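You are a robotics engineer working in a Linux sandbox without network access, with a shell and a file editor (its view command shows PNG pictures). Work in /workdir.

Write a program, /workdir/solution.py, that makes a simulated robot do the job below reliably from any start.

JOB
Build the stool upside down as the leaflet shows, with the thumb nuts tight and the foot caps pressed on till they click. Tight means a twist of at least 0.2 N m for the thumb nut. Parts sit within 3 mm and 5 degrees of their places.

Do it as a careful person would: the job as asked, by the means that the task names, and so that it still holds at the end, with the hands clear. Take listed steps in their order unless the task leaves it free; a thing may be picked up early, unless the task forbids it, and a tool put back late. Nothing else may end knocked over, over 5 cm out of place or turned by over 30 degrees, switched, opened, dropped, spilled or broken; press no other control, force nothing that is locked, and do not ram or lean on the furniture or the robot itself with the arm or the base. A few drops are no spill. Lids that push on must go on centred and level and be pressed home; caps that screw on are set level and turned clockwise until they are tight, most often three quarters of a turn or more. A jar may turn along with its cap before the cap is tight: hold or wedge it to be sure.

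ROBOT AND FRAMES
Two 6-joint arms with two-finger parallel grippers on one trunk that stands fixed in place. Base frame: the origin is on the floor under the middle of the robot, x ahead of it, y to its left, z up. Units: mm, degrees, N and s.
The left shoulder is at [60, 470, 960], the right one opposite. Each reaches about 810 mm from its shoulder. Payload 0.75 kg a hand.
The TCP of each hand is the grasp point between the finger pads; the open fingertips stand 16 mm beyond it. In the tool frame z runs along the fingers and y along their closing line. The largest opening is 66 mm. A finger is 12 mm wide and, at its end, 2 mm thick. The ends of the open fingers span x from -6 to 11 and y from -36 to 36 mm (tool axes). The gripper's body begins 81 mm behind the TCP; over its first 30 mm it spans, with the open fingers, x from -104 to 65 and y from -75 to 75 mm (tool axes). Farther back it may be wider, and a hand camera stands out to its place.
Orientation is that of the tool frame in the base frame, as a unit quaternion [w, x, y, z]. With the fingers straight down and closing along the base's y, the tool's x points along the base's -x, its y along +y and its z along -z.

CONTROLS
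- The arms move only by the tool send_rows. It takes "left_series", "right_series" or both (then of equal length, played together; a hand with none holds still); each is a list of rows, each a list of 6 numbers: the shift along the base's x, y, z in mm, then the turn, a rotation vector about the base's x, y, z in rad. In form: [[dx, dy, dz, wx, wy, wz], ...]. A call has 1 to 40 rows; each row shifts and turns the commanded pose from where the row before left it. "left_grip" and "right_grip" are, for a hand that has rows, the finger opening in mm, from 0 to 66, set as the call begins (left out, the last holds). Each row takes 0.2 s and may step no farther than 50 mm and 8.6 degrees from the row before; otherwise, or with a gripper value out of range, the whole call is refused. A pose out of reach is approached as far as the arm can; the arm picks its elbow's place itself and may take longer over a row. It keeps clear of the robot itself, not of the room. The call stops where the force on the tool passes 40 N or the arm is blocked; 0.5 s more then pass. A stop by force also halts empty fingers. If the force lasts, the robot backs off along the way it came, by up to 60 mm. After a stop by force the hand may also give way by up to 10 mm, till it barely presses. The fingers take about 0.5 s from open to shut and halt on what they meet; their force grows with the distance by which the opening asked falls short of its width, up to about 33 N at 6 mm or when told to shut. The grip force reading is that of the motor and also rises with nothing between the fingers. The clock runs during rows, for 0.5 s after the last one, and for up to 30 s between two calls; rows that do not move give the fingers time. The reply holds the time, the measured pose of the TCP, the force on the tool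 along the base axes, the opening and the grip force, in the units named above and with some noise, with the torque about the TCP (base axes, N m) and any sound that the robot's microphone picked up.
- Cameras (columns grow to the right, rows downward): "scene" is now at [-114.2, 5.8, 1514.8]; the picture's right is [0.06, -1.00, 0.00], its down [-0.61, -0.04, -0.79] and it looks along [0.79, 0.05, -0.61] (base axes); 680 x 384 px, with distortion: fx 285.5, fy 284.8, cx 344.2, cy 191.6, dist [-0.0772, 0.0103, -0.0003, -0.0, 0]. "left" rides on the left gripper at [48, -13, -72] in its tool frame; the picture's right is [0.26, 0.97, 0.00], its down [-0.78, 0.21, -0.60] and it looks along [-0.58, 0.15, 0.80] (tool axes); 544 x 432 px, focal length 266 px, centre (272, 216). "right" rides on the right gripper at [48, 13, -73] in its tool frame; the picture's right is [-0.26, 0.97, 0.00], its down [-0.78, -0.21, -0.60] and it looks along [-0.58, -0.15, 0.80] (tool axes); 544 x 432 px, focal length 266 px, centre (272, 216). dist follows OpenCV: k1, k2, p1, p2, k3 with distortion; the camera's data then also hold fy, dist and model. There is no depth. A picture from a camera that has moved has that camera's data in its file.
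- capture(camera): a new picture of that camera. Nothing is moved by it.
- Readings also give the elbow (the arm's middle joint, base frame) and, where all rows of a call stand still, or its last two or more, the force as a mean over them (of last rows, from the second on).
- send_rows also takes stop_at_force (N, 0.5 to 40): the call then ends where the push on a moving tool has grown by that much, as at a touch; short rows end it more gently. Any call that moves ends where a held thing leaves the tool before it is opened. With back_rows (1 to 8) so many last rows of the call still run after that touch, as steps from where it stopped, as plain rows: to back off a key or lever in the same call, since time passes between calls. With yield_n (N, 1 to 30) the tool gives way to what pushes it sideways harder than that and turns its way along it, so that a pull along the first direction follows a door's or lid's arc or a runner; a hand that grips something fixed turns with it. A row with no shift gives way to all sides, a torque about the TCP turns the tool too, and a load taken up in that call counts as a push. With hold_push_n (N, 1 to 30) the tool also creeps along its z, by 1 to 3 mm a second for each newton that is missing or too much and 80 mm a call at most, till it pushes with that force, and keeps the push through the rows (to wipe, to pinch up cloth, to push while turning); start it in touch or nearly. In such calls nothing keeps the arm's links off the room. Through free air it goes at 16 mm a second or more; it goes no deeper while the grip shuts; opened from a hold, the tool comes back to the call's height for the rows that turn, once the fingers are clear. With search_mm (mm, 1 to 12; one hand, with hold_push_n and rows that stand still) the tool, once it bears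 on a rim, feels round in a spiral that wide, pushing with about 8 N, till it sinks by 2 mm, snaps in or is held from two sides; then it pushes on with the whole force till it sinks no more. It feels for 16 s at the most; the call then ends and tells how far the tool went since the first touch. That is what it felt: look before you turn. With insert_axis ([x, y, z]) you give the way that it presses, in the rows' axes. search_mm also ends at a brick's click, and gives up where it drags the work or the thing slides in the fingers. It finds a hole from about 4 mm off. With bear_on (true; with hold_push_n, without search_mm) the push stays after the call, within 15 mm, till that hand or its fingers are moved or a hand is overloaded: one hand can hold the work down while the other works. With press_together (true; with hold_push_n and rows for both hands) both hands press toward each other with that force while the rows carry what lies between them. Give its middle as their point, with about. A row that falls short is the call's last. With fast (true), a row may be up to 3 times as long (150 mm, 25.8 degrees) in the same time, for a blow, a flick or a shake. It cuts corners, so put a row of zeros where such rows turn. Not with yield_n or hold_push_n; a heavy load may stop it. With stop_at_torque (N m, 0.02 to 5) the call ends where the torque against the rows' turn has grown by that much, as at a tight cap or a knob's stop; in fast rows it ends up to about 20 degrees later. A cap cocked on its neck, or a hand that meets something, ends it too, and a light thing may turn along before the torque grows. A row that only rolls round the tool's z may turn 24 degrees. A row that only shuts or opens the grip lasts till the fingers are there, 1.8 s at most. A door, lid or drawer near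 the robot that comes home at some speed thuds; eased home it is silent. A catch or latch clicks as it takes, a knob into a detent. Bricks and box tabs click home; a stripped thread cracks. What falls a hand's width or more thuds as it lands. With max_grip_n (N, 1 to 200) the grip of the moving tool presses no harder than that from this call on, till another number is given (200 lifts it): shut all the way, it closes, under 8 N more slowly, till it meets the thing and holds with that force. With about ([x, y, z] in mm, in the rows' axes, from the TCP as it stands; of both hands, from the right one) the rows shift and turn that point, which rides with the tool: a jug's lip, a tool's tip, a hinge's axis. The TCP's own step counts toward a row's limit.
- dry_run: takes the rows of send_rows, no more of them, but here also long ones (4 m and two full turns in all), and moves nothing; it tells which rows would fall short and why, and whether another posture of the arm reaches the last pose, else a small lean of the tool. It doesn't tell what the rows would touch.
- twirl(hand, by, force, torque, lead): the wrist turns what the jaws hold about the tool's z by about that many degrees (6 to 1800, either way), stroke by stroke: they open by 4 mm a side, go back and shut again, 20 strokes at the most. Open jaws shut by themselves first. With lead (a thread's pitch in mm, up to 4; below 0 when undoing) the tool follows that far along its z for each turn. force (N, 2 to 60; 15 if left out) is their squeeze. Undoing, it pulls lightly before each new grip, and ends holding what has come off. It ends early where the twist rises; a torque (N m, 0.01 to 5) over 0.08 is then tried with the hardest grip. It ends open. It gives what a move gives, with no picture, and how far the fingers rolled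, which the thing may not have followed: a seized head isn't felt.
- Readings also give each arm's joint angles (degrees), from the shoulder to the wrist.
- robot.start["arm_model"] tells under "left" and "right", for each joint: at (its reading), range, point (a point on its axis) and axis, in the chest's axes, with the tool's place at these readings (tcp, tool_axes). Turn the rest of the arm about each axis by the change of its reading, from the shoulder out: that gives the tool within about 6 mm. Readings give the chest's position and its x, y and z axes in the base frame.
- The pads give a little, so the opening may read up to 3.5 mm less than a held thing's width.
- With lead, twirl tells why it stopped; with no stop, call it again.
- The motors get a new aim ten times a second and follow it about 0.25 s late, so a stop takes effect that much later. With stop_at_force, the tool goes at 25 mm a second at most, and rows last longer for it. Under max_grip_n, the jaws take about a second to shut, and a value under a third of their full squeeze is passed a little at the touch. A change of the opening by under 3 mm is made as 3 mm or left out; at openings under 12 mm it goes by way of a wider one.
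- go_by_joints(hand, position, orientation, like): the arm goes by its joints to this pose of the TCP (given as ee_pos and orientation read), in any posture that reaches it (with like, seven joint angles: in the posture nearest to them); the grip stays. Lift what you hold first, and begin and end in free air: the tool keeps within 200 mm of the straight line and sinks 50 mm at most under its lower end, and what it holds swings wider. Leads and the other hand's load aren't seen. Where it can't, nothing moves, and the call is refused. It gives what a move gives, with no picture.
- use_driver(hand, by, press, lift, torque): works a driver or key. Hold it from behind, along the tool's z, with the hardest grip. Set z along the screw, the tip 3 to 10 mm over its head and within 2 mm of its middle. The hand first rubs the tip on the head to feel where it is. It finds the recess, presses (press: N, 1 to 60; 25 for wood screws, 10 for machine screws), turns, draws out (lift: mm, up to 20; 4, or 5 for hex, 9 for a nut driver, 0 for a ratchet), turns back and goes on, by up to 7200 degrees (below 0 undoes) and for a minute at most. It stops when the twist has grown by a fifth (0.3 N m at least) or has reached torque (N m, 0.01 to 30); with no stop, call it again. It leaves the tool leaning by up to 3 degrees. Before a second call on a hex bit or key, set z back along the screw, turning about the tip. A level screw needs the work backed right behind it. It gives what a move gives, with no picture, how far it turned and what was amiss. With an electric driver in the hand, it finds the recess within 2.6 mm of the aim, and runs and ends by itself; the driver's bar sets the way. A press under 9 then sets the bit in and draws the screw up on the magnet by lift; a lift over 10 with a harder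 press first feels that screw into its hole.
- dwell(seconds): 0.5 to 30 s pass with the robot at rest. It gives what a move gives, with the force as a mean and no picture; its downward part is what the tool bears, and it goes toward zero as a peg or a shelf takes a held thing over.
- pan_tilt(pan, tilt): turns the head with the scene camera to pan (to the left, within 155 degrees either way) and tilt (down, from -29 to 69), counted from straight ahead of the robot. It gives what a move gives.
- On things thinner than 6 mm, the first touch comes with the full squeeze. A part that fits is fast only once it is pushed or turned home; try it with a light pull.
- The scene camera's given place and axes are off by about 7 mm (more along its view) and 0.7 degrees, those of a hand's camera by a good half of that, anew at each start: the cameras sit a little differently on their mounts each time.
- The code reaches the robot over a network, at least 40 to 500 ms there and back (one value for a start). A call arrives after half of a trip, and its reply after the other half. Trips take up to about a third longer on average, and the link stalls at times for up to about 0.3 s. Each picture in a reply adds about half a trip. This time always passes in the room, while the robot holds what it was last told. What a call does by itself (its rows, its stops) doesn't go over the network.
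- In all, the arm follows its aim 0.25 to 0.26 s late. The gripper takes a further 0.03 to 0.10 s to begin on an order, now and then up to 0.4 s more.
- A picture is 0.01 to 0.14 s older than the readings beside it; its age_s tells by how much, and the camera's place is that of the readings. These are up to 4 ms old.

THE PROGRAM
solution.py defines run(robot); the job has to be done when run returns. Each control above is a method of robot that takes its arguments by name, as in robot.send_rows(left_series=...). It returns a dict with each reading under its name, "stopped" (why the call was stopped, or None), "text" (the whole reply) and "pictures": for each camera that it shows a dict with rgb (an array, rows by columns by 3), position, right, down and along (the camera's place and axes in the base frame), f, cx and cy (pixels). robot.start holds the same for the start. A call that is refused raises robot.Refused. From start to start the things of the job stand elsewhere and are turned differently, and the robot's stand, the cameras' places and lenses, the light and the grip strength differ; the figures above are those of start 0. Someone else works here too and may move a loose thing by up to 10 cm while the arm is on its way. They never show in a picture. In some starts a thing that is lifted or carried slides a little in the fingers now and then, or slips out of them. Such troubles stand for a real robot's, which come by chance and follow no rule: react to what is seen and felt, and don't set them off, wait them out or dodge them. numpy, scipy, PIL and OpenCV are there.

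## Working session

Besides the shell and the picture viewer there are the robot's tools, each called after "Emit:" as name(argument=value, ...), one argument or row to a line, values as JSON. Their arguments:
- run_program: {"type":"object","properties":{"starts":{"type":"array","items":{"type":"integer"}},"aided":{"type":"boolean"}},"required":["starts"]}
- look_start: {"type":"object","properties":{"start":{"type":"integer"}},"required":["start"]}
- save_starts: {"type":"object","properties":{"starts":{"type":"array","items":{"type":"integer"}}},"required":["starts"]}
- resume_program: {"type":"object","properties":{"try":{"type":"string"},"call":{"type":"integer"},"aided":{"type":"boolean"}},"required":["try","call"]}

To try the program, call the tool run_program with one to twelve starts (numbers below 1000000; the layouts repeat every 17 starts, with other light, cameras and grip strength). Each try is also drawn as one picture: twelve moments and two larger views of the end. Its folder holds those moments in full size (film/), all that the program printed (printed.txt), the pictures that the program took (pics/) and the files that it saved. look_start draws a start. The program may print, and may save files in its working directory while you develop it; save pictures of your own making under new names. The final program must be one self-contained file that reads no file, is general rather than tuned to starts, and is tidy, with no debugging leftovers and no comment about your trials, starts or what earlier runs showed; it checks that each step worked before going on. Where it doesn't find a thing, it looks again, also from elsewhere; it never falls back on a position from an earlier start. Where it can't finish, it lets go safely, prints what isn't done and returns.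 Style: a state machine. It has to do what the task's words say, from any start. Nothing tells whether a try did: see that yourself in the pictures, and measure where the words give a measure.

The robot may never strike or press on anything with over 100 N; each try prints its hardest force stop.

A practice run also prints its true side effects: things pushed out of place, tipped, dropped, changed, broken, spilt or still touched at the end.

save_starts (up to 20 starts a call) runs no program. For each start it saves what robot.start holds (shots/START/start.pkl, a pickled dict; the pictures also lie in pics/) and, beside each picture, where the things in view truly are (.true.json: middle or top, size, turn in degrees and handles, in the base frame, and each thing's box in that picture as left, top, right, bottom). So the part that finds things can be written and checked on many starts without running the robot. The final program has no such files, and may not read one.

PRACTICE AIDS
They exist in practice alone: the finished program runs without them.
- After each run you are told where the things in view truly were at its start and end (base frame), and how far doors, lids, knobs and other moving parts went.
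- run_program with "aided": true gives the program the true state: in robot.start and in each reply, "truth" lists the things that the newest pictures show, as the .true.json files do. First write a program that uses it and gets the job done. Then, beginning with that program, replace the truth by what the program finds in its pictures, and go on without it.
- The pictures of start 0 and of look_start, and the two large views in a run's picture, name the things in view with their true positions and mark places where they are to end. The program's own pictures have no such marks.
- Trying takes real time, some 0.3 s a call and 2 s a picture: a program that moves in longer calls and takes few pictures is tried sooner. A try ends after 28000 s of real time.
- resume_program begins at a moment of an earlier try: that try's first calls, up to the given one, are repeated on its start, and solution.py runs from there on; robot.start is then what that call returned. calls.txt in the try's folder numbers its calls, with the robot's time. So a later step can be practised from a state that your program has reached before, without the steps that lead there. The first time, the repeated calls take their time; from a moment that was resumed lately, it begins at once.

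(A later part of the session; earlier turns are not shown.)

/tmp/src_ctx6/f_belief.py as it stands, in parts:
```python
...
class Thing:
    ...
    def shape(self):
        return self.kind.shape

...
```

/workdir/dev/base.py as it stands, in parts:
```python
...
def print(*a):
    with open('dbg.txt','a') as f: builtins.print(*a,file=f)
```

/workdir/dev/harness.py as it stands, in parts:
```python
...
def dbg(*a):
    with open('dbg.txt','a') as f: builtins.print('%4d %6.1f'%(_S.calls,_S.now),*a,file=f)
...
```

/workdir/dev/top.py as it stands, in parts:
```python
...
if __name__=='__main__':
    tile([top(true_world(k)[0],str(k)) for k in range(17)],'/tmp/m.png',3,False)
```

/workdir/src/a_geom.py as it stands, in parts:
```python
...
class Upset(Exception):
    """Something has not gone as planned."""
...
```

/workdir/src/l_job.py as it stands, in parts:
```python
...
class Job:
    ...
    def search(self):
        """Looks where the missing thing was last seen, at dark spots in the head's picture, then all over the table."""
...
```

```bash
cd /workdir; cat > dev/lg.sh <<'EOF'
#!/bin/bash
# lg.sh RUN_startS from to [width]
awk -v a=$2 -v b=$3 '$1>=a && $1<=b' /workdir/runs/$1/dbg.txt | sed -E 's/ +/ /g; s/([0-9]\.[0-9])[0-9]+/\1/g; s/\[ /[/g; s/ \]/]/g; s/-0\.0?([] ])/0\1/g; s/ 0\.0?([] ])/ 0\1/g' | grep -v "nut/cap\|sighting" | cut -c1-${4:-150}
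EOF
chmod +x dev/lg.sh; dev/lg.sh 025_start1 163 199 140
```

```text
 163 240.1 nudge [-1.6 -1.3 0.2 -0.2 0 0.0] by [1.1 -4.3 5.2] exp [-1.4 -1.1 0 -0.1 0.4 0.2] got [-0.1 -0.7 1.3 -0.1 0.2 0.2]
 164 241.0 nudge [-1.5 -0.5 -1.1 -0.1 -0.1 -0.1] by [-0.7 -0.2 5.1] exp [-1.4 -0.5 -0.8 -0.2 0.4 0] got [-0.6 -1.1 0 -0.3 0.2 0]
 165 242.0 nudge [-0.8 0.5 -1.1 0.2 -0.4 -0.2] by [-3.2 3.0 0.7] exp [-0.7 0.6 -1.1 0 0.1 -0.1] got [-1.7 0.1 -2.2 -0.1 0.3 0]
 166 243.0 nudge [0.8 0.4 1.1 0.3 -0.8 -0.2] by [1.8 1.2 -1.0] exp [0.7 0.4 1.2 0 -0.1 -0.1] got [1.4 0.9 2.9 0.1 -0.2 -0.2]
 167 244.3 gripped leg 15.8 23.0 [1.1 0 2.2 -0.4 0.4 -0.1]
 168 246.5 follow r 7 miss [0.0 0 0.3 0.1 -0.4 -0.3] F [-1.6 -0.7 -9.7]
 169 246.5 look r [0.2 -0.1 0 0 0 0] seat 0.7 leg 0.6 nut 0.7 | held 0.6 [0.5 0.1 1.1 -0.3 -0.1 0.2]
 169 246.5 === FIT cpu 22 21:40:55
 169 246.5 route r to [525.6 -42.4 949.1] q [51. 49. 40. -28. 70. -123.] length 774 least gap 20.6
 171 258.8 follow r 26 miss [0.1 -0.4 -0.4 0.1 0.2 0] F [-2. -2.2 -8.3]
 172 258.8 in hand 0.5 -> 0.5 [-0.2 0.5 0 -0.3 0 0]
 172 258.8 look r [-0.2 0 0 0 0.1 0] seat 1.0 leg 0.5 cap 0.5 leg 0.6 | held 0.5 [0.2 0 0.3 0 0.2 0]
 173 261.1 follow r 6 miss [0.0 0.2 -0.3 0.2 0 0] F [-5.5 -5.8 -9.]
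 174 261.1 in hand 0.5 -> 0.5 [-0.2 0.7 0 -0.5 0 0.1]
 174 261.1 look r [-0.3 0 0 0 0 0] seat 0.9 leg 0.5 cap 0.4 leg 0.7 | held 0.5 [0.0 0 0.0 0 0 0]
 175 262.5 nudge [3.1 -1.9 0.4 -0.2 -0.1 0] by [2.9 -1.8 0.4] exp [2.9 -1.8 0.4 0 0 0] got [6.9 -1.6 1.1 0 -0.2 -0.1]
 176 263.4 nudge [-3.7 -0.3 -0.7 -0.3 0 0.0] by [-4.7 3.2 3.0] exp [-3.2 0 -0.5 -0.2 0.3 0] got [-2.1 2.2 0 0 0.0 0.1]
 177 264.4 nudge [-1.6 -2.5 -0.7 -0.3 0 -0.1] by [0.0 -1.8 5.6] exp [-1.3 -2.0 -0.6 -0.3 0.2 -0.1] got [-1.0 -1.7 -0.8 -0.3 0.2 -0.2]
 178 264.4 in hand 0.5 -> 0.5 [-0.2 0.8 0.1 -0.5 0 0.1]
 178 264.4 look r [-0.1 0 0.0 0 0 0] seat 1.0 leg 0.5 cap 0.5 leg 0.6 | held 0.5 [0.0 0 0 0 0 0]
 178 264.4 feel [-1.3 1. 6.5 0 0.1 0] pent [2.1 1.9 6.3]
 179 265.7 nudge [1.3 -1. -2.2 0 0. 0] by [2.5 -0.5 -4.2] exp [1.3 -0.9 -2.1 0 0 0] got [1.8 -0.4 -0.1 0 0 0]
 179 265.7 feel [0.5 0.5 6.4 0 0.1 0] pent [0.5 0.3 0.7]
 180 266.7 nudge [-0.5 -0.5 -2.1 0 0. 0] by [-1.7 -2.2 3.8] exp [-0.5 -0.6 -2.3 -0.1 0.1 0] got [-1.8 -2.4 -4.1 -0.4 0.3 0]
 180 266.7 feel [-1.2 -1.8 2.2 -0.4 0.5 0] pent [0.6 0.4 0.1]
 181 267.7 nudge [1.2 1.8 -0.5 0 0. 0] by [-0.5 0.4 -2.8] exp [1.0 1.8 0 0.3 -0.2 0] got [0.0 -0.8 -3.2 -0.1 0 0.1]
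 181 267.7 feel [-1.1 -2.6 -0.9 -0.5 0.5 0] pent [0.5 0.9 0.2]
 182 268.7 nudge [1.1 2.6 -3.0 0 0. 0] by [-0.2 0.5 -6.6] exp [1.0 2.7 -2.5 0.5 -0.1 0] got [6.9 -1.7 -3.3 0.3 -0.6 -0.5]
 182 268.7 feel [5.7 -4.3 -4.3 -0.2 -0.1 -0.4] pent [-3. 2.6 0]
 182 268.7 lower [5.7 -4.3 15.1 -0.2 -0.1 -0.4] pent [-3. 2.6 0] F [6.6 5. 1.2]
 183 269.6 nudge [-5.7 4.3 -7. 0 0. 0] by [-4.5 3.6 -6.6] exp [-5.8 4.3 -6.8 0 0.2 0.1] got [2.5 -0.4 -1.1 0.2 -0.5 -0.6]
 183 269.6 lower [8.2 -4.7 14.0 0 -0.7 -1.0] pent [-9.1 7.8 -0.1] F [7.7 3.9 2.3]
 184 270.6 nudge [-8.2 4.7 -7. 0 0. 0] by [-6.5 4.6 -4.4] exp [-8.2 4.7 -6.9 -0.1 0.3 0.2] got [-3.3 4.5 0 0.1 -0.4 0]
 184 270.6 lower [4.9 -0.1 14.0 0.2 -1.1 -1.1] pent [-12.0 8.4 -2.6] F [7.2 2.1 2.2]
 185 271.6 nudge [-4.9 0.1 -7. 0 0. 0] by [-2.8 0.9 -2.2] exp [-4.9 0.2 -6.8 -0.2 0.4 0.2] got [0.2 0.1 0.2 0.2 -0.3 -0.2]
 185 271.6 lower [5.2 0 14.2 0.4 -1.4 -1.3] pent [-14.3 10.4 -1.5] F [8.6 2.8 4.2]
 186 272.6 nudge [-5.2 0 -7. 0 0. 0] by [-2.9 1.0 -2.5] exp [-5.2 0 -6.9 -0.3 0.4 0.1] got [-0.2 0 -0.1 0 -0.2 -0.2]
 186 272.6 lower [5.0 0 14.1 0.5 -1.7 -1.5] pent [-17.1 11.2 -3.] F [8.7 3. 4.4]
 187 273.5 nudge [-5.0 0 -7. 0 0. 0] by [-2.9 0.7 -2.1] exp [-5.0 0 -6.8 -0.3 0.4 0.2] got [-2.9 1.7 0.1 0.3 -0.1 0]
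 187 273.5 lower [2.0 1.7 14.2 0.8 -1.9 -1.4] pent [-15.9 12.2 -0.5] F [8.4 2. 4.7]
 188 274.5 nudge [-2.0 -1.7 -7. 0 0. 0] by [0.9 1.6 -1.5] exp [-2. -1.6 -6.6 -0.5 0.4 0] got [-10.4 7.9 1.0 0.1 0.4 1.1]
 188 274.5 lower [-8.4 9.6 15.3 1.0 -1.4 -0.3] pent [-7.1 2.9 -7.1] F [-3.5 -6.4 -3.5]
 189 275.5 nudge [8.4 -9.6 -7. 0 0. 0] by [13.3 -9.1 -4.4] exp [8.4 -9.5 -6.9 -0.5 0.4 0.1] got [2.9 -0.4 -0.9 0.5 0.4 0.2]
 189 275.5 lower [-5.5 9.1 14.3 1.6 -0.9 0] pent [-1.2 -5.4 -12.3] F [-5. -4.7 -1.5]
 192 280.2 follow r 9 miss [0.0 -0.3 0.6 -0.2 -0.2 0.3] F [3.9 5.1 -0.5]
 192 280.2 === CHECK cpu 23 21:41:32
 193 280.2 look r [-0.5 0 0 0 0.0 0.1] seat 0.7 leg 0 nut 0.7 leg 0.7
 193 280.2 CHECK leg 0 [0.1 0.1 0 0 0 0.1]
 193 280.2 route r to [458.3 -22.6 837.2] q [52. 42. 74. -17. 37. -147.] length 149 least gap 26.9
 194 282.6 follow r 6 miss [0.0 0.1 0 -0.5 0 0.6] F [0.5 0.3 1.7]
 195 282.6 look r [0.3 0.3 0.2 0 0.1 0] seat 0.9 wash 0.6 leg 0.1 leg 0.9 wash 0.7 leg 0.5
 195 282.6 CHECK again leg 0.1 [0.3 0.3 0 0.0 0 0.1]
 195 282.6 route r to [504.1 -103.0 880.9] q [27. 40. 76. 52. 53. 89.] length 551 least gap 26.2
 197 293.9 follow r 15 miss [0 0 0 0.1 0 -0.5] F [-3.2 -0.3 0.6]
 198 293.9 look r [0 -0.1 0.3 0 -0.1 -0.1] seat 0.7 wash 0.3 leg 0.8 leg 0 nut 0.1 nut 0.7 wash 0.8 wash 0.8 leg 0.6
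 198 293.9 CHECK again leg 0 [0.3 0.1 0 0 0 0]
 198 293.9 UPSET CHECK Upset('the leg does not sit right')
 198 293.9 === REGROUP cpu 25 21:41:43
 198 293.9 route r to [300. -600. 1060.] q [-27. -16. 107. 0 89. -7.] length 642 least gap 62.0
 199 298.7 follow r 16 miss [0 -0.1 0 0 0.1 0.1] F [4. -1.4 1.4]
```

```bash
cd /workdir; cat > dev/feel.py <<'EOF'
import sys,re,glob,numpy as np
V=lambda s:np.array([float(x) for x in s.split()])
for d in sorted(glob.glob(f'/workdir/runs/{sys.argv[1]}_start*')):
    cur=None;out=[]
    for l in open(d+'/dbg.txt'):
        m=re.match(r'\s*(\d+)\s+\S+ PICK (\w+) \[(.*?)\] (\w+) cost (\S+) tilt (\S+) to \[(.*?)\] (\w+)',l)
        if m:
            cur=dict(c=m[1],k=m[2],r=np.linalg.norm(V(m[7])[:2]-(60,470 if m[4]=='left' else -470)),t=m[6],feel=[],low=[],res='') if m[8]=='slot' else None
            if cur: out.append(cur)
        if not cur: continue
        m=re.search(r'(feel|lower) \[(.*?)\]',l)
        if m: cur['feel' if m[1]=='feel' else 'low'].append(V(m[2]))
        if 'UPSET' in l: cur['res']=l.split("Upset('")[-1][:30]; cur=None
        elif '=== CHOOSE' in l: cur=None
    for o in out:
        if o['feel'] and (len(sys.argv)<3 or o['k'] in sys.argv[2:]):
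            print(d.split('start')[1],o['c'],o['k'],'r%.0f t%s'%(o['r'],o['t']),len(o['feel']),' '.join('%.1f/%.1f'%(np.hypot(*f[:2]),f[2]) for f in o['feel'][-7:]),'| low %d'%len(o['low']),o['low'][-1][:3].round(1) if o['low'] else '',o['res'])
EOF
python3 dev/feel.py 025
```

```text
0 123 leg r543 t5 4 0.9/6.1 1.3/1.6 1.3/-0.8 1.3/-6.6 | low 4 [0.4 0.4 1. ] 
0 169 leg r598 t25 3 2.4/8.9 0.5/10.2 1.7/-7.6 | low 5 [ 0.8 -1.6  1.3] 
0 215 leg r377 t0 5 0.7/7.0 1.4/4.7 1.8/1.3 0.4/1.6 0.2/-3.7 | low 6 [ 1.2  1.3 -0.1] 
0 268 leg r702 t50 5 1.5/5.5 0.8/1.5 1.5/0.9 1.4/-0.8 2.9/-11.5 | low 5 [ 0.5 -0.3 -0.6] 
0 294 cap r598 t20 14 1.9/3.2 2.2/7.9 1.5/7.9 0.3/8.7 0.6/-2.3 1.9/-1.7 0.7/-2.9 | low 2 [ 2.2  0.4 13.9] the cap does not sit right')

1 23 leg r553 t5 4 1.9/7.0 0.8/5.7 0.3/5.4 1.4/-6.1 | low 14 [ 3.1 -0.9  0.4] 
1 62 leg r346 t25 4 1.6/7.7 0.4/4.5 0.2/-2.1 0.7/-4.3 | low 4 [1.4 0.7 0.7] 
1 106 leg r496 t15 6 2.6/3.5 1.1/1.9 0.7/1.4 0.6/1.1 1.0/-2.5 0.1/-5.7 | low 7 [-0.2  2.8 -0.7] 
1 155 leg r648 t35 5 1.7/6.5 0.8/6.4 2.2/2.2 2.9/-1.0 7.2/-4.3 | low 8 [-5.5  9.1 14.3] the leg does not sit right')

2 103 leg r441 t25 8 3.9/5.1 3.3/6.3 1.9/5.5 1.2/5.0 0.8/4.8 0.1/3.4 0.8/-3.4 | low 7 [-0.1 -1.6  0.1] 
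2 156 leg r471 t25 4 1.2/6.0 0.9/2.9 0.3/2.7 0.5/-4.8 | low 4 [ 1.8 -0.1  1.2] 
2 196 leg r655 t45 6 2.7/6.2 0.8/4.3 1.2/3.7 2.7/1.1 1.5/-0.9 1.2/-4.2 | low 8 [ 3.3 -0.1 -1.4] 
3 23 leg r447 t0 3 1.5/6.0 0.2/3.5 0.6/-3.8 | low 5 [1.1 2.2 1. ] 
3 48 leg r578 t15 5 1.4/6.8 2.7/1.1 2.2/-0.3 1.4/-0.7 1.3/-3.1 | low 5 [ 1.6 -2.7  0.5] 
3 105 leg r631 t25 31 1.4/-2.1 1.4/-2.1 1.1/-2.2 1.2/-2.0 2.9/-2.7 2.3/-2.5 1.9/-3.2 | low 6 [ 7.3 -0.4 13.1] the leg does not sit right')

3 186 leg r632 t35 28 1.3/-1.1 1.0/-1.3 1.0/-1.3 0.7/-1.4 0.4/-1.6 0.3/-1.6 4.5/-4.9 | low 2 [ 3.1 -3.3 14.3] the leg does not sit right')

3 246 leg r632 t25 5 1.2/9.4 2.2/4.3 2.0/0.7 1.1/-0.7 0.9/-5.6 | low 14 [ 3.6 -1.1 -1.3] 
3 284 leg r400 t25 2 0.5/5.5 1.1/-4.9 | low 5 [ 1.3  1.5 -1.6] 
3 309 cap r578 t15 13 0.4/2.1 0.4/2.2 0.5/2.2 4.1/2.3 0.8/2.2 0.6/2.2 1.2/-4.1 | low 9 [-0.  -0.2  3. ] 
3 355 cap r400 t0 3 0.3/7.8 1.2/-0.7 0.2/-3.5 | low 3 [0.2 1.2 0.6] 
3 401 cap r630 t30 9 0.2/3.0 1.0/-1.3 0.8/-1.4 0.4/-1.3 0.5/-2.1 0.4/-2.2 1.4/-4.3 | low 6 [ 0.6 -1.   0.1] 
3 458 cap r447 t0 7 1.4/4.1 0.6/3.8 1.5/-2.3 1.5/-2.4 0.3/-2.4 0.1/-2.3 1.0/-3.0 | low 4 [-0.2  0.1  0.9] 
5 23 leg r569 t15 14 1.3/-0.6 0.6/-0.4 0.6/-0.3 0.5/-0.3 0.7/-0.2 1.0/-0.1 0.5/-4.9 | low 5 [ 1.2 -1.   0.2] 
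5 60 leg r361 t15 16 0.9/-1.4 0.7/-2.6 0.6/-2.5 0.7/-2.2 1.0/-2.1 0.9/-2.2 1.4/-4.9 | low 14 [1.7 0.5 2.3] 
5 125 leg r515 t15 4 1.5/4.1 1.5/2.9 0.5/2.6 1.0/-5.2 | low 4 [ 0.6  1.4 -0.3] 
5 214 leg r678 t45 3 1.7/4.4 1.3/4.1 2.1/-5.0 | low 4 [ 2.  -0.2  0.4] 
5 248 cap r569 t10 6 1.1/6.1 0.7/3.9 1.4/1.4 0.7/-0.5 0.6/-2.5 0.6/-4.5 | low 3 [-0.8 -0.2 -1.5] 
5 274 cap r362 t0 64 0.3/0.1 0.6/0.2 0.7/0.1 0.4/0.2 0.3/-0.0 0.9/0.1 0.9/0.0 | low 0  the cap does not go on')

9 40 leg r448 t15 8 1.5/2.6 1.9/1.7 1.6/1.0 1.3/-0.1 0.9/-0.1 0.5/-1.9 1.4/-4.3 | low 5 [0.7 1.4 0.9] 
9 89 leg r653 t30 3 1.4/4.6 0.5/1.7 2.0/-8.5 | low 5 [ 3.  -0.1 -0. ] 
9 137 leg r471 t30 8 1.3/4.0 0.8/3.4 0.8/2.1 0.7/0.8 0.1/-1.6 1.4/-2.1 0.7/-2.9 | low 6 [ 1.9 -1.1  1.1] 
9 196 leg r651 t50 5 2.4/3.8 1.4/3.7 1.3/3.6 2.1/-0.2 2.4/-8.9 | low 5 [ 0.  -1.   1.2] 
9 225 cap r471 t5 48 0.5/-1.1 0.6/-1.1 0.6/-1.2 0.7/-1.2 0.9/-1.1 2.0/-2.7 1.3/-4.2 | low 4 [ 0.2 -0.3  1. ] 
```

```bash
cd /workdir; dev/lg.sh 025_start5 274 330 130 | grep -v nudge | head -50
```

```text
 274 417.2 look l [-0.3 0 -0.1 0 0 0] seat 0.5 leg 0.8 cap 0.5
 274 417.2 CHECK cap 0.5 [-0.2 0.7 -0.2 0.2 1.7 -0.6]
 274 417.2 === CHOOSE cpu 34 21:43:36
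 274 417.2 direct cap [334.1 302.8 738.2] -> [323.6 222.4 920.2] left 0.5 apart 4.0
 274 417.2 === PICK cpu 34 21:43:36
 274 417.2 PICK cap [334.1 302.8 738.2] left cost 0.5 tilt 0 to [323.6 222.4 920.2] slot
 274 417.2 route l to [334.0 305.8 812.2] q [-30. 13. 125. 0 42. -122.] length 608 least gap 22.0
 276 428.3 follow l 17 miss [-0.1 0.1 0 0.1 -0.3 0] F [0.4 -1. 1.5]
 277 428.3 look l [0.8 -0.4 0.3 0 0 0] seat 0.9 cap 0.7 cap 0.4 cap 0.6
 278 430.3 follow l 4 miss [0 -0.2 0.2 0 -0.1 0.5] F [1.3 -0.7 1.6]
 279 430.3 look l [0.1 -0.1 0.5 0 0 0] seat 0.6 cap 0.6 cap 0.5 cap 0.4
 280 432.0 follow l 3 miss [0 0 0.1 0.1 -0.2 0] F [1.4 -0.2 2.1]
 281 432.0 look l [0.0 0 0.1 0 0 0] cap 0.6 cap 0.4 cap 0.3
 282 433.8 gripped cap 21.0 32.8 [-0.2 -0.1 -0.7 0 -0.2 0]
 283 436.0 follow l 7 miss [0 -0.1 0.2 0 -0.3 0] F [-0.6 -0.5 -3.3]
 284 436.0 look l [0.0 0 0.1 0 0.0 0] seat 1.0 cap 0.7 cap 0.5 cap 0.5 | held 0.7 [-0.7 0.1 0.7 -0.6 -2.1 -0.7]
 284 436.0 === FIT cpu 35 21:43:51
 284 436.0 route l to [321.8 225.7 991.9] q [-41. 2. 101. -2. 77. -40.] length 338 least gap 21.6
 285 441.4 follow l 11 miss [0 -0.4 0.6 0.1 -0.3 -0.3] F [-3.3 2.8 -2.2]
 286 441.4 look l [0.3 0.2 0.3 0 0.1 0] seat 0.6 leg 0.6 leg 0.5 stra 0.7 cap 0.8 cap 0.4 | held 0.7 [-0.1 0.1 0.3 -0.2 0 0.1]
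 287 443.4 follow l 4 miss [0 -0.2 0.3 0 0 0] F [0. -0.3 1.7]
 288 443.4 look l [-0.1 0 0.1 0 0.0 0] seat 0.7 leg 0.6 leg 0.5 stra 0.6 cap 0.8 cap 0.4 cap 0.5 | held 0.8 [0 0 0.2 -0.1 0 0.0]
 289 443.4 found again cap [313.5 453.5 738.1] -> cap [314.2 453.1 738.0] 4 0.3 0.9 0.5
 289 443.4 look l [0.0 0 0.0 0 0.0 0] seat 0.6 leg 0.6 leg 0.5 stra 0.7 cap 0.7 cap 0.5 cap 0.4 | held 0.7 [0 0 0.1 0 0 0.0]
 289 443.4 feel [-0.9 1.2 7.1 0.2 0 -0.2] pent [-0.5 0 -0.5]
 290 445.1 feel [-0.6 0.7 4.1 0.2 0.1 -0.2] pent [-0.2 -0.3 -0.4]
 291 446.2 feel [0.1 -0.4 2.7 0.1 0 -0.1] pent [-0.1 -0.1 -0.4]
 292 447.2 feel [0.3 -0.8 0.8 0 -0.1 -0.1] pent [-0.4 0.5 -5.1]
 293 448.2 feel [0.2 -0.8 0.8 0 -0.1 -0.1] pent [0.3 0.4 -2.1]
 294 449.2 feel [0.3 -0.8 0.8 0 -0.1 -0.1] pent [0 1.3 -2.3]
 295 450.2 feel [0.3 -0.7 0.8 0 -0.1 -0.3] pent [-0.3 2.0 -1.9]
 296 451.2 feel [0.3 -0.7 0.8 0 -0.1 -0.3] pent [-1.2 2.4 -2.8]
 297 452.2 feel [0.4 -0.6 0.8 0 -0.2 -0.3] pent [-1.1 2.8 -2.7]
 298 453.2 feel [0.4 -0.1 0.7 0 -0.1 -0.3] pent [0.0 1.5 -0.2]
 299 454.2 feel [0.5 -0.6 0.7 0 0 0] pent [-0.1 0.1 -3.4]
 300 455.2 feel [0.5 -0.7 0.7 0.1 0 0] pent [-0.2 0 -1.7]
 301 456.2 feel [0.6 -0.8 0.7 0.1 0 0] pent [0 1.0 -1.2]
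 302 457.3 feel [0.6 -0.8 0.6 0.1 0 -0.1] pent [-1.1 2.2 -2.0]
 303 458.3 feel [0.5 -0.6 0.6 0.1 0 -0.1] pent [-3.0 2.5 -3.5]
 304 459.3 feel [0.5 -0.5 0.7 0.1 0 -0.1] pent [-3.1 2.1 -3.3]
 305 460.3 feel [0.1 -0.2 0.6 0.2 0 -0.2] pent [-0.4 1.2 -0.3]
 306 461.3 feel [0.6 -0.6 0.6 0 -0.2 -0.2] pent [-1.6 1.2 -4.5]
 307 462.3 feel [0.6 -0.6 0.6 0 -0.3 0] pent [-1.0 -0.6 -0.7]
 308 463.3 feel [0.0 -0.6 0.7 0 -0.2 0] pent [-0.9 -0.2 -0.7]
 309 464.3 feel [-0.5 -0.3 0.8 0.1 -0.1 -0.2] pent [-0.2 0 -1.0]
 310 465.3 feel [-0.4 -0.3 0.8 0.1 0 -0.2] pent [0.4 0.1 -1.0]
 311 466.3 feel [0.7 -0.7 0.7 0 -0.2 -0.1] pent [-0.2 0.9 -5.6]
 312 467.4 feel [0.9 -0.9 0.7 -0.1 -0.2 -0.1] pent [0 1.4 -5.6]
 313 468.4 feel [0.4 -0.1 0.6 0 -0.1 -0.3] pent [0.7 0.8 -0.2]
 314 469.4 feel [0.9 -0.7 0.5 -0.2 -0.1 -0.1] pent [-0.8 0.7 -4.6]
```

```bash
cd /workdir; ls runs/025_start5/looks | awk -F. '$1>=274' | xargs; ls runs/025_start0/looks | awk -F. '$1>=294' | xargs | cut -c1-200; ls runs/025_start3/looks | awk -F. '$1>=105 && $1<245' | xargs
```

```text
0274.jpg 0277.jpg 0279.jpg 0281.jpg 0284.jpg 0286.jpg 0288.jpg 0289.jpg 0323.jpg 0325.jpg 0326.jpg
0294.jpg 0298.jpg 0300.jpg 0302.jpg 0307.jpg 0310.jpg 0312.jpg 0313.jpg 0335.jpg 0337.jpg 0339.jpg 0343.jpg 0345.jpg 0347.jpg 0349.jpg 0352.jpg 0354.jpg 0356.jpg 0358.jpg 0360.jpg 0362.jpg 0364.jpg 03
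0105.jpg 0107.jpg 0109.jpg 0111.jpg 0115.jpg 0117.jpg 0119.jpg 0120.jpg 0159.jpg 0161.jpg 0163.jpg 0167.jpg 0169.jpg 0171.jpg 0173.jpg 0178.jpg 0180.jpg 0186.jpg 0189.jpg 0191.jpg 0193.jpg 0200.jpg 0202.jpg 0204.jpg 0205.jpg 0237.jpg 0240.jpg 0242.jpg
```

```bash
cd /workdir; cat > dev/crop.py <<'EOF'
"""crop.py cols half RUN:CALL[:x,y] ... : crops of the overlays round the grip (pixels of the 2x overlay), upright"""
import sys,cv2,numpy as np
cols,h=int(sys.argv[1]),int(sys.argv[2]); ims=[]; S=min(1400//cols,700)
for a in sys.argv[3:]:
    p=a.split(':'); im=cv2.imread(f'/workdir/runs/{p[0]}/looks/{int(p[1]):04d}.jpg')
    x,y=map(int,p[2].split(',')) if len(p)>2 else (544,330)
    c=cv2.getRectSubPix(im,(2*h,2*h),(x,y)) if h else im
    c=cv2.resize(c,(S,S*c.shape[0]//c.shape[1]),interpolation=cv2.INTER_AREA if c.shape[1]>S else cv2.INTER_CUBIC)[::-1,::-1].copy()
    cv2.putText(c,a,(4,16),0,.5,(0,255,255),1); ims.append(c)
H=max(i.shape[0] for i in ims); W=np.zeros((H*((len(ims)+cols-1)//cols),S*cols,3),'uint8')
for j,i in enumerate(ims): W[j//cols*H:j//cols*H+i.shape[0],j%cols*S:j%cols*S+S]=i
cv2.imwrite('/tmp/m.png',W)
EOF
python3 dev/crop.py 3 200 025_start5:289 025_start5:323 025_start5:326 025_start0:313 025_start0:337 025_start0:339
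```

```text
(no output)
```

View /tmp/m.png

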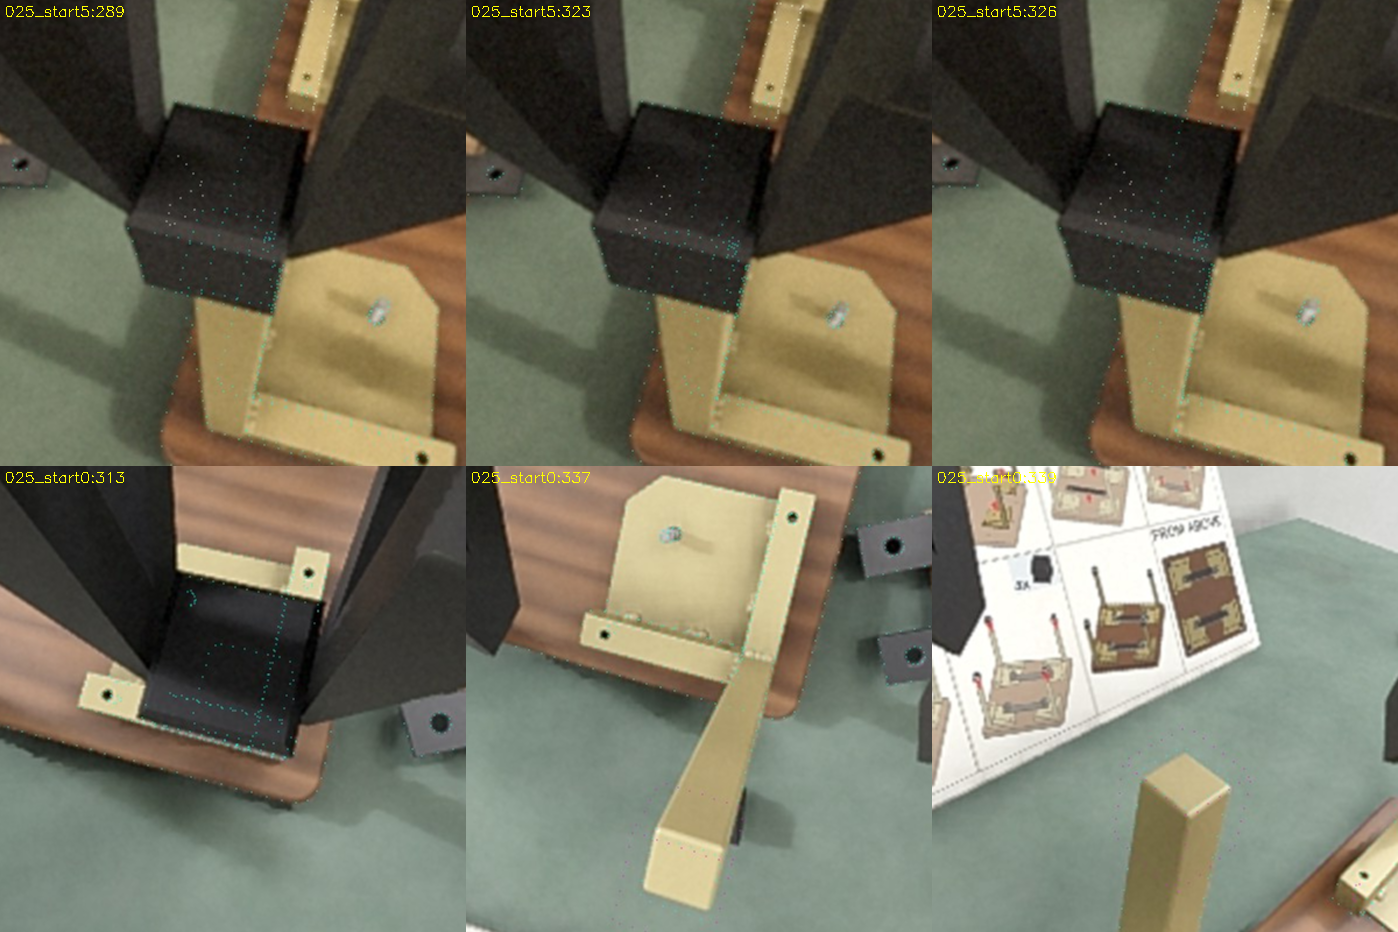

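```bash
cd /workdir; grep -ln "search_mm" dev/*.py; grep -rl "snap" runs/*/dbg.txt runs/*/printed.txt 2>/dev/null | xargs; dev/lg.sh 025_start0 312 335 130 | grep -v "nudge\|found\|look" | head -40
```

```text
runs/017_start3/dbg.txt runs/025_start3/dbg.txt runs/025_start5/dbg.txt runs/025_start9/dbg.txt
 313 568.1 feel [-1.4 0.5 3.8 -0.1 0.8 0] pent [-0.2 0.9 -2.4]
 314 570.6 feel [0.3 1.8 4.1 -0.3 0.3 0.2] pent [-0.2 0 -1.2]
 315 571.8 feel [0.8 -0.2 2.0 -0.1 0.6 0.2] pent [0 -0.1 0]
 316 573.1 feel [0.6 -0.2 2.0 -0.1 0.6 0.2] pent [-0.6 0 -0.1]
 317 574.4 feel [0.5 0.2 2.8 0 0.7 0.2] pent [-0.1 0 0]
 318 575.6 feel [0.8 -0.4 -1.4 -0.2 0.6 0.2] pent [-1.0 0.6 -3.0]
 319 576.9 feel [0.8 -0.8 0.5 -0.2 0.6 0.3] pent [-0.1 0.5 -0.5]
 320 578.1 feel [1.5 -1.1 3.2 -0.2 0.6 0.4] pent [-0.2 0.2 -0.6]
 321 579.4 feel [1.9 -1.0 7.9 -0.1 0.6 0.2] pent [-0.9 0.4 -2.2]
 322 580.6 feel [1.3 -0.7 7.9 0 0.8 0.2] pent [-2.3 1.1 -5.8]
 323 581.8 feel [-0.3 0 8.6 0.1 1.2 0.3] pent [-0.6 0.2 -1.9]
 324 583.0 feel [0.1 -0.5 -2.2 0.1 1.1 0.1] pent [-1.2 0.8 -4.2]
 325 584.2 feel [0.6 1.7 -1.6 0.1 1.2 0.2] pent [-0.4 0.2 -0.9]
 326 585.5 feel [0.6 0 -2.8 0 1.0 0.2] pent [-1.2 0.2 -2.6]
 326 585.5 lower [0.6 0 13.6 0 1.0 0.2] pent [-1.2 0.2 -2.6] F [2.2 -0.6 4.1]
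 327 586.7 lower [2.2 0.3 13.8 0.1 0.3 0.3] pent [-3.1 0.7 -6.7] F [2.9 -0.6 8.8]
 328 588.3 pushed 12 [-0.6 0 19.7] [611.6 229.8 945.2] 
 329 589.9 pushed 18 [-1.8 2.4 22.7] [611.5 229.9 945.0] 
 330 591.6 pushed 24 [7.8 -2.7 29.9] [612.0 230.4 944.2] 
 331 593.2 pushed 30 [11.4 -2.3 34.3] [613.7 235.6 931.3] 
 333 596.1 >> send_rows ['heard: thud']
 334 598.1 follow l 5 miss [-0.2 -0.5 0.5 0.1 0 -0.2] F [-0.7 -0.1 -1.3]
 334 598.1 === CHECK cpu 37 21:45:20
 335 598.1 CHECK cap 0.1 [2.4 -1.0 0.1 0.1 0.5 -0.1]
 335 598.1 route l to [539.1 229.5 979.7] q [-36. 15. 97. 43. 37. 116.] length 142 least gap 34.2
```

```bash
cd /workdir; grep -h "pushed\|CHECK cap\|CHECK again cap\|=== PRESS" runs/025_start[359]/dbg.txt | sed -E 's/ +/ /g' | cut -c1-140
```

```text
 350 494.2 pushed 12 [ 5.5 -2. 17.7] [549.78 162.94 937.47] 
 351 495.6 pushed 18 [ 2.9 -3.8 27.6] [549.74 162.89 934.1 ] heard: snap
 355 499.8 CHECK cap 0.90 [ 0.38 0.65 -0.78 -0. -0.6 -0.02]
 376 530.1 pushed 12 [ 1.4 -2.8 14.1] [299.63 150.66 932.81] 
 377 531.6 pushed 18 [-0.2 -2.8 26.8] [300.11 150.21 931.98] heard: snap
 381 535.7 CHECK cap 0.94 [-0.33 -0.53 -0.66 0.13 -1.01 -0.17]
 433 611.2 pushed 12 [ 4.6 3.3 17.3] [561.17 -89.42 931.9 ] heard: snap
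 437 615.4 CHECK cap 0.50 [-0.47 -1.04 -2.49 0.09 -0.54 -0.91]
 488 697.3 pushed 12 [-0.4 0.7 13.5] [ 311.88 -100.47 932.34] 
 489 698.8 pushed 18 [-0.5 0.1 21.9] [ 311.36 -100.65 931.49] heard: snap
 493 702.7 CHECK cap 0.86 [-0.26 0.08 -0.25 -0.15 -1.05 0.12]
 270 413.1 pushed 12 [-4. 2. 17.1] [572.72 223.82 931.12] heard: snap
 274 417.2 CHECK cap 0.59 [-0.27 0.78 -0.23 0.29 1.75 -0.68]
 295 503.2 pushed 12 [-1.7 2.7 13.6] [358.02 103.43 931.59] heard: snap
 299 507.8 CHECK cap 0.84 [-0.47 -1.29 -5.23 3.26 1.13 -0.76]
 301 513.1 CHECK again cap 0.64 [ 0.69 -0.12 -1.81 5.66 0.72 -0.3 ]
```

```bash
cd /workdir; wc -l src/*
```

```text
   204 src/a_geom.py
   107 src/b_pic.py
    73 src/c_fit.py
    81 src/d_kin.py
    70 src/e_parts.py
   142 src/f_belief.py
   120 src/f_find.py
   239 src/g_arm.py
   228 src/h_world.py
   151 src/i_room.py
   220 src/j_cell.py
   300 src/k_plan.py
   450 src/l_job.py
  2385 total
```

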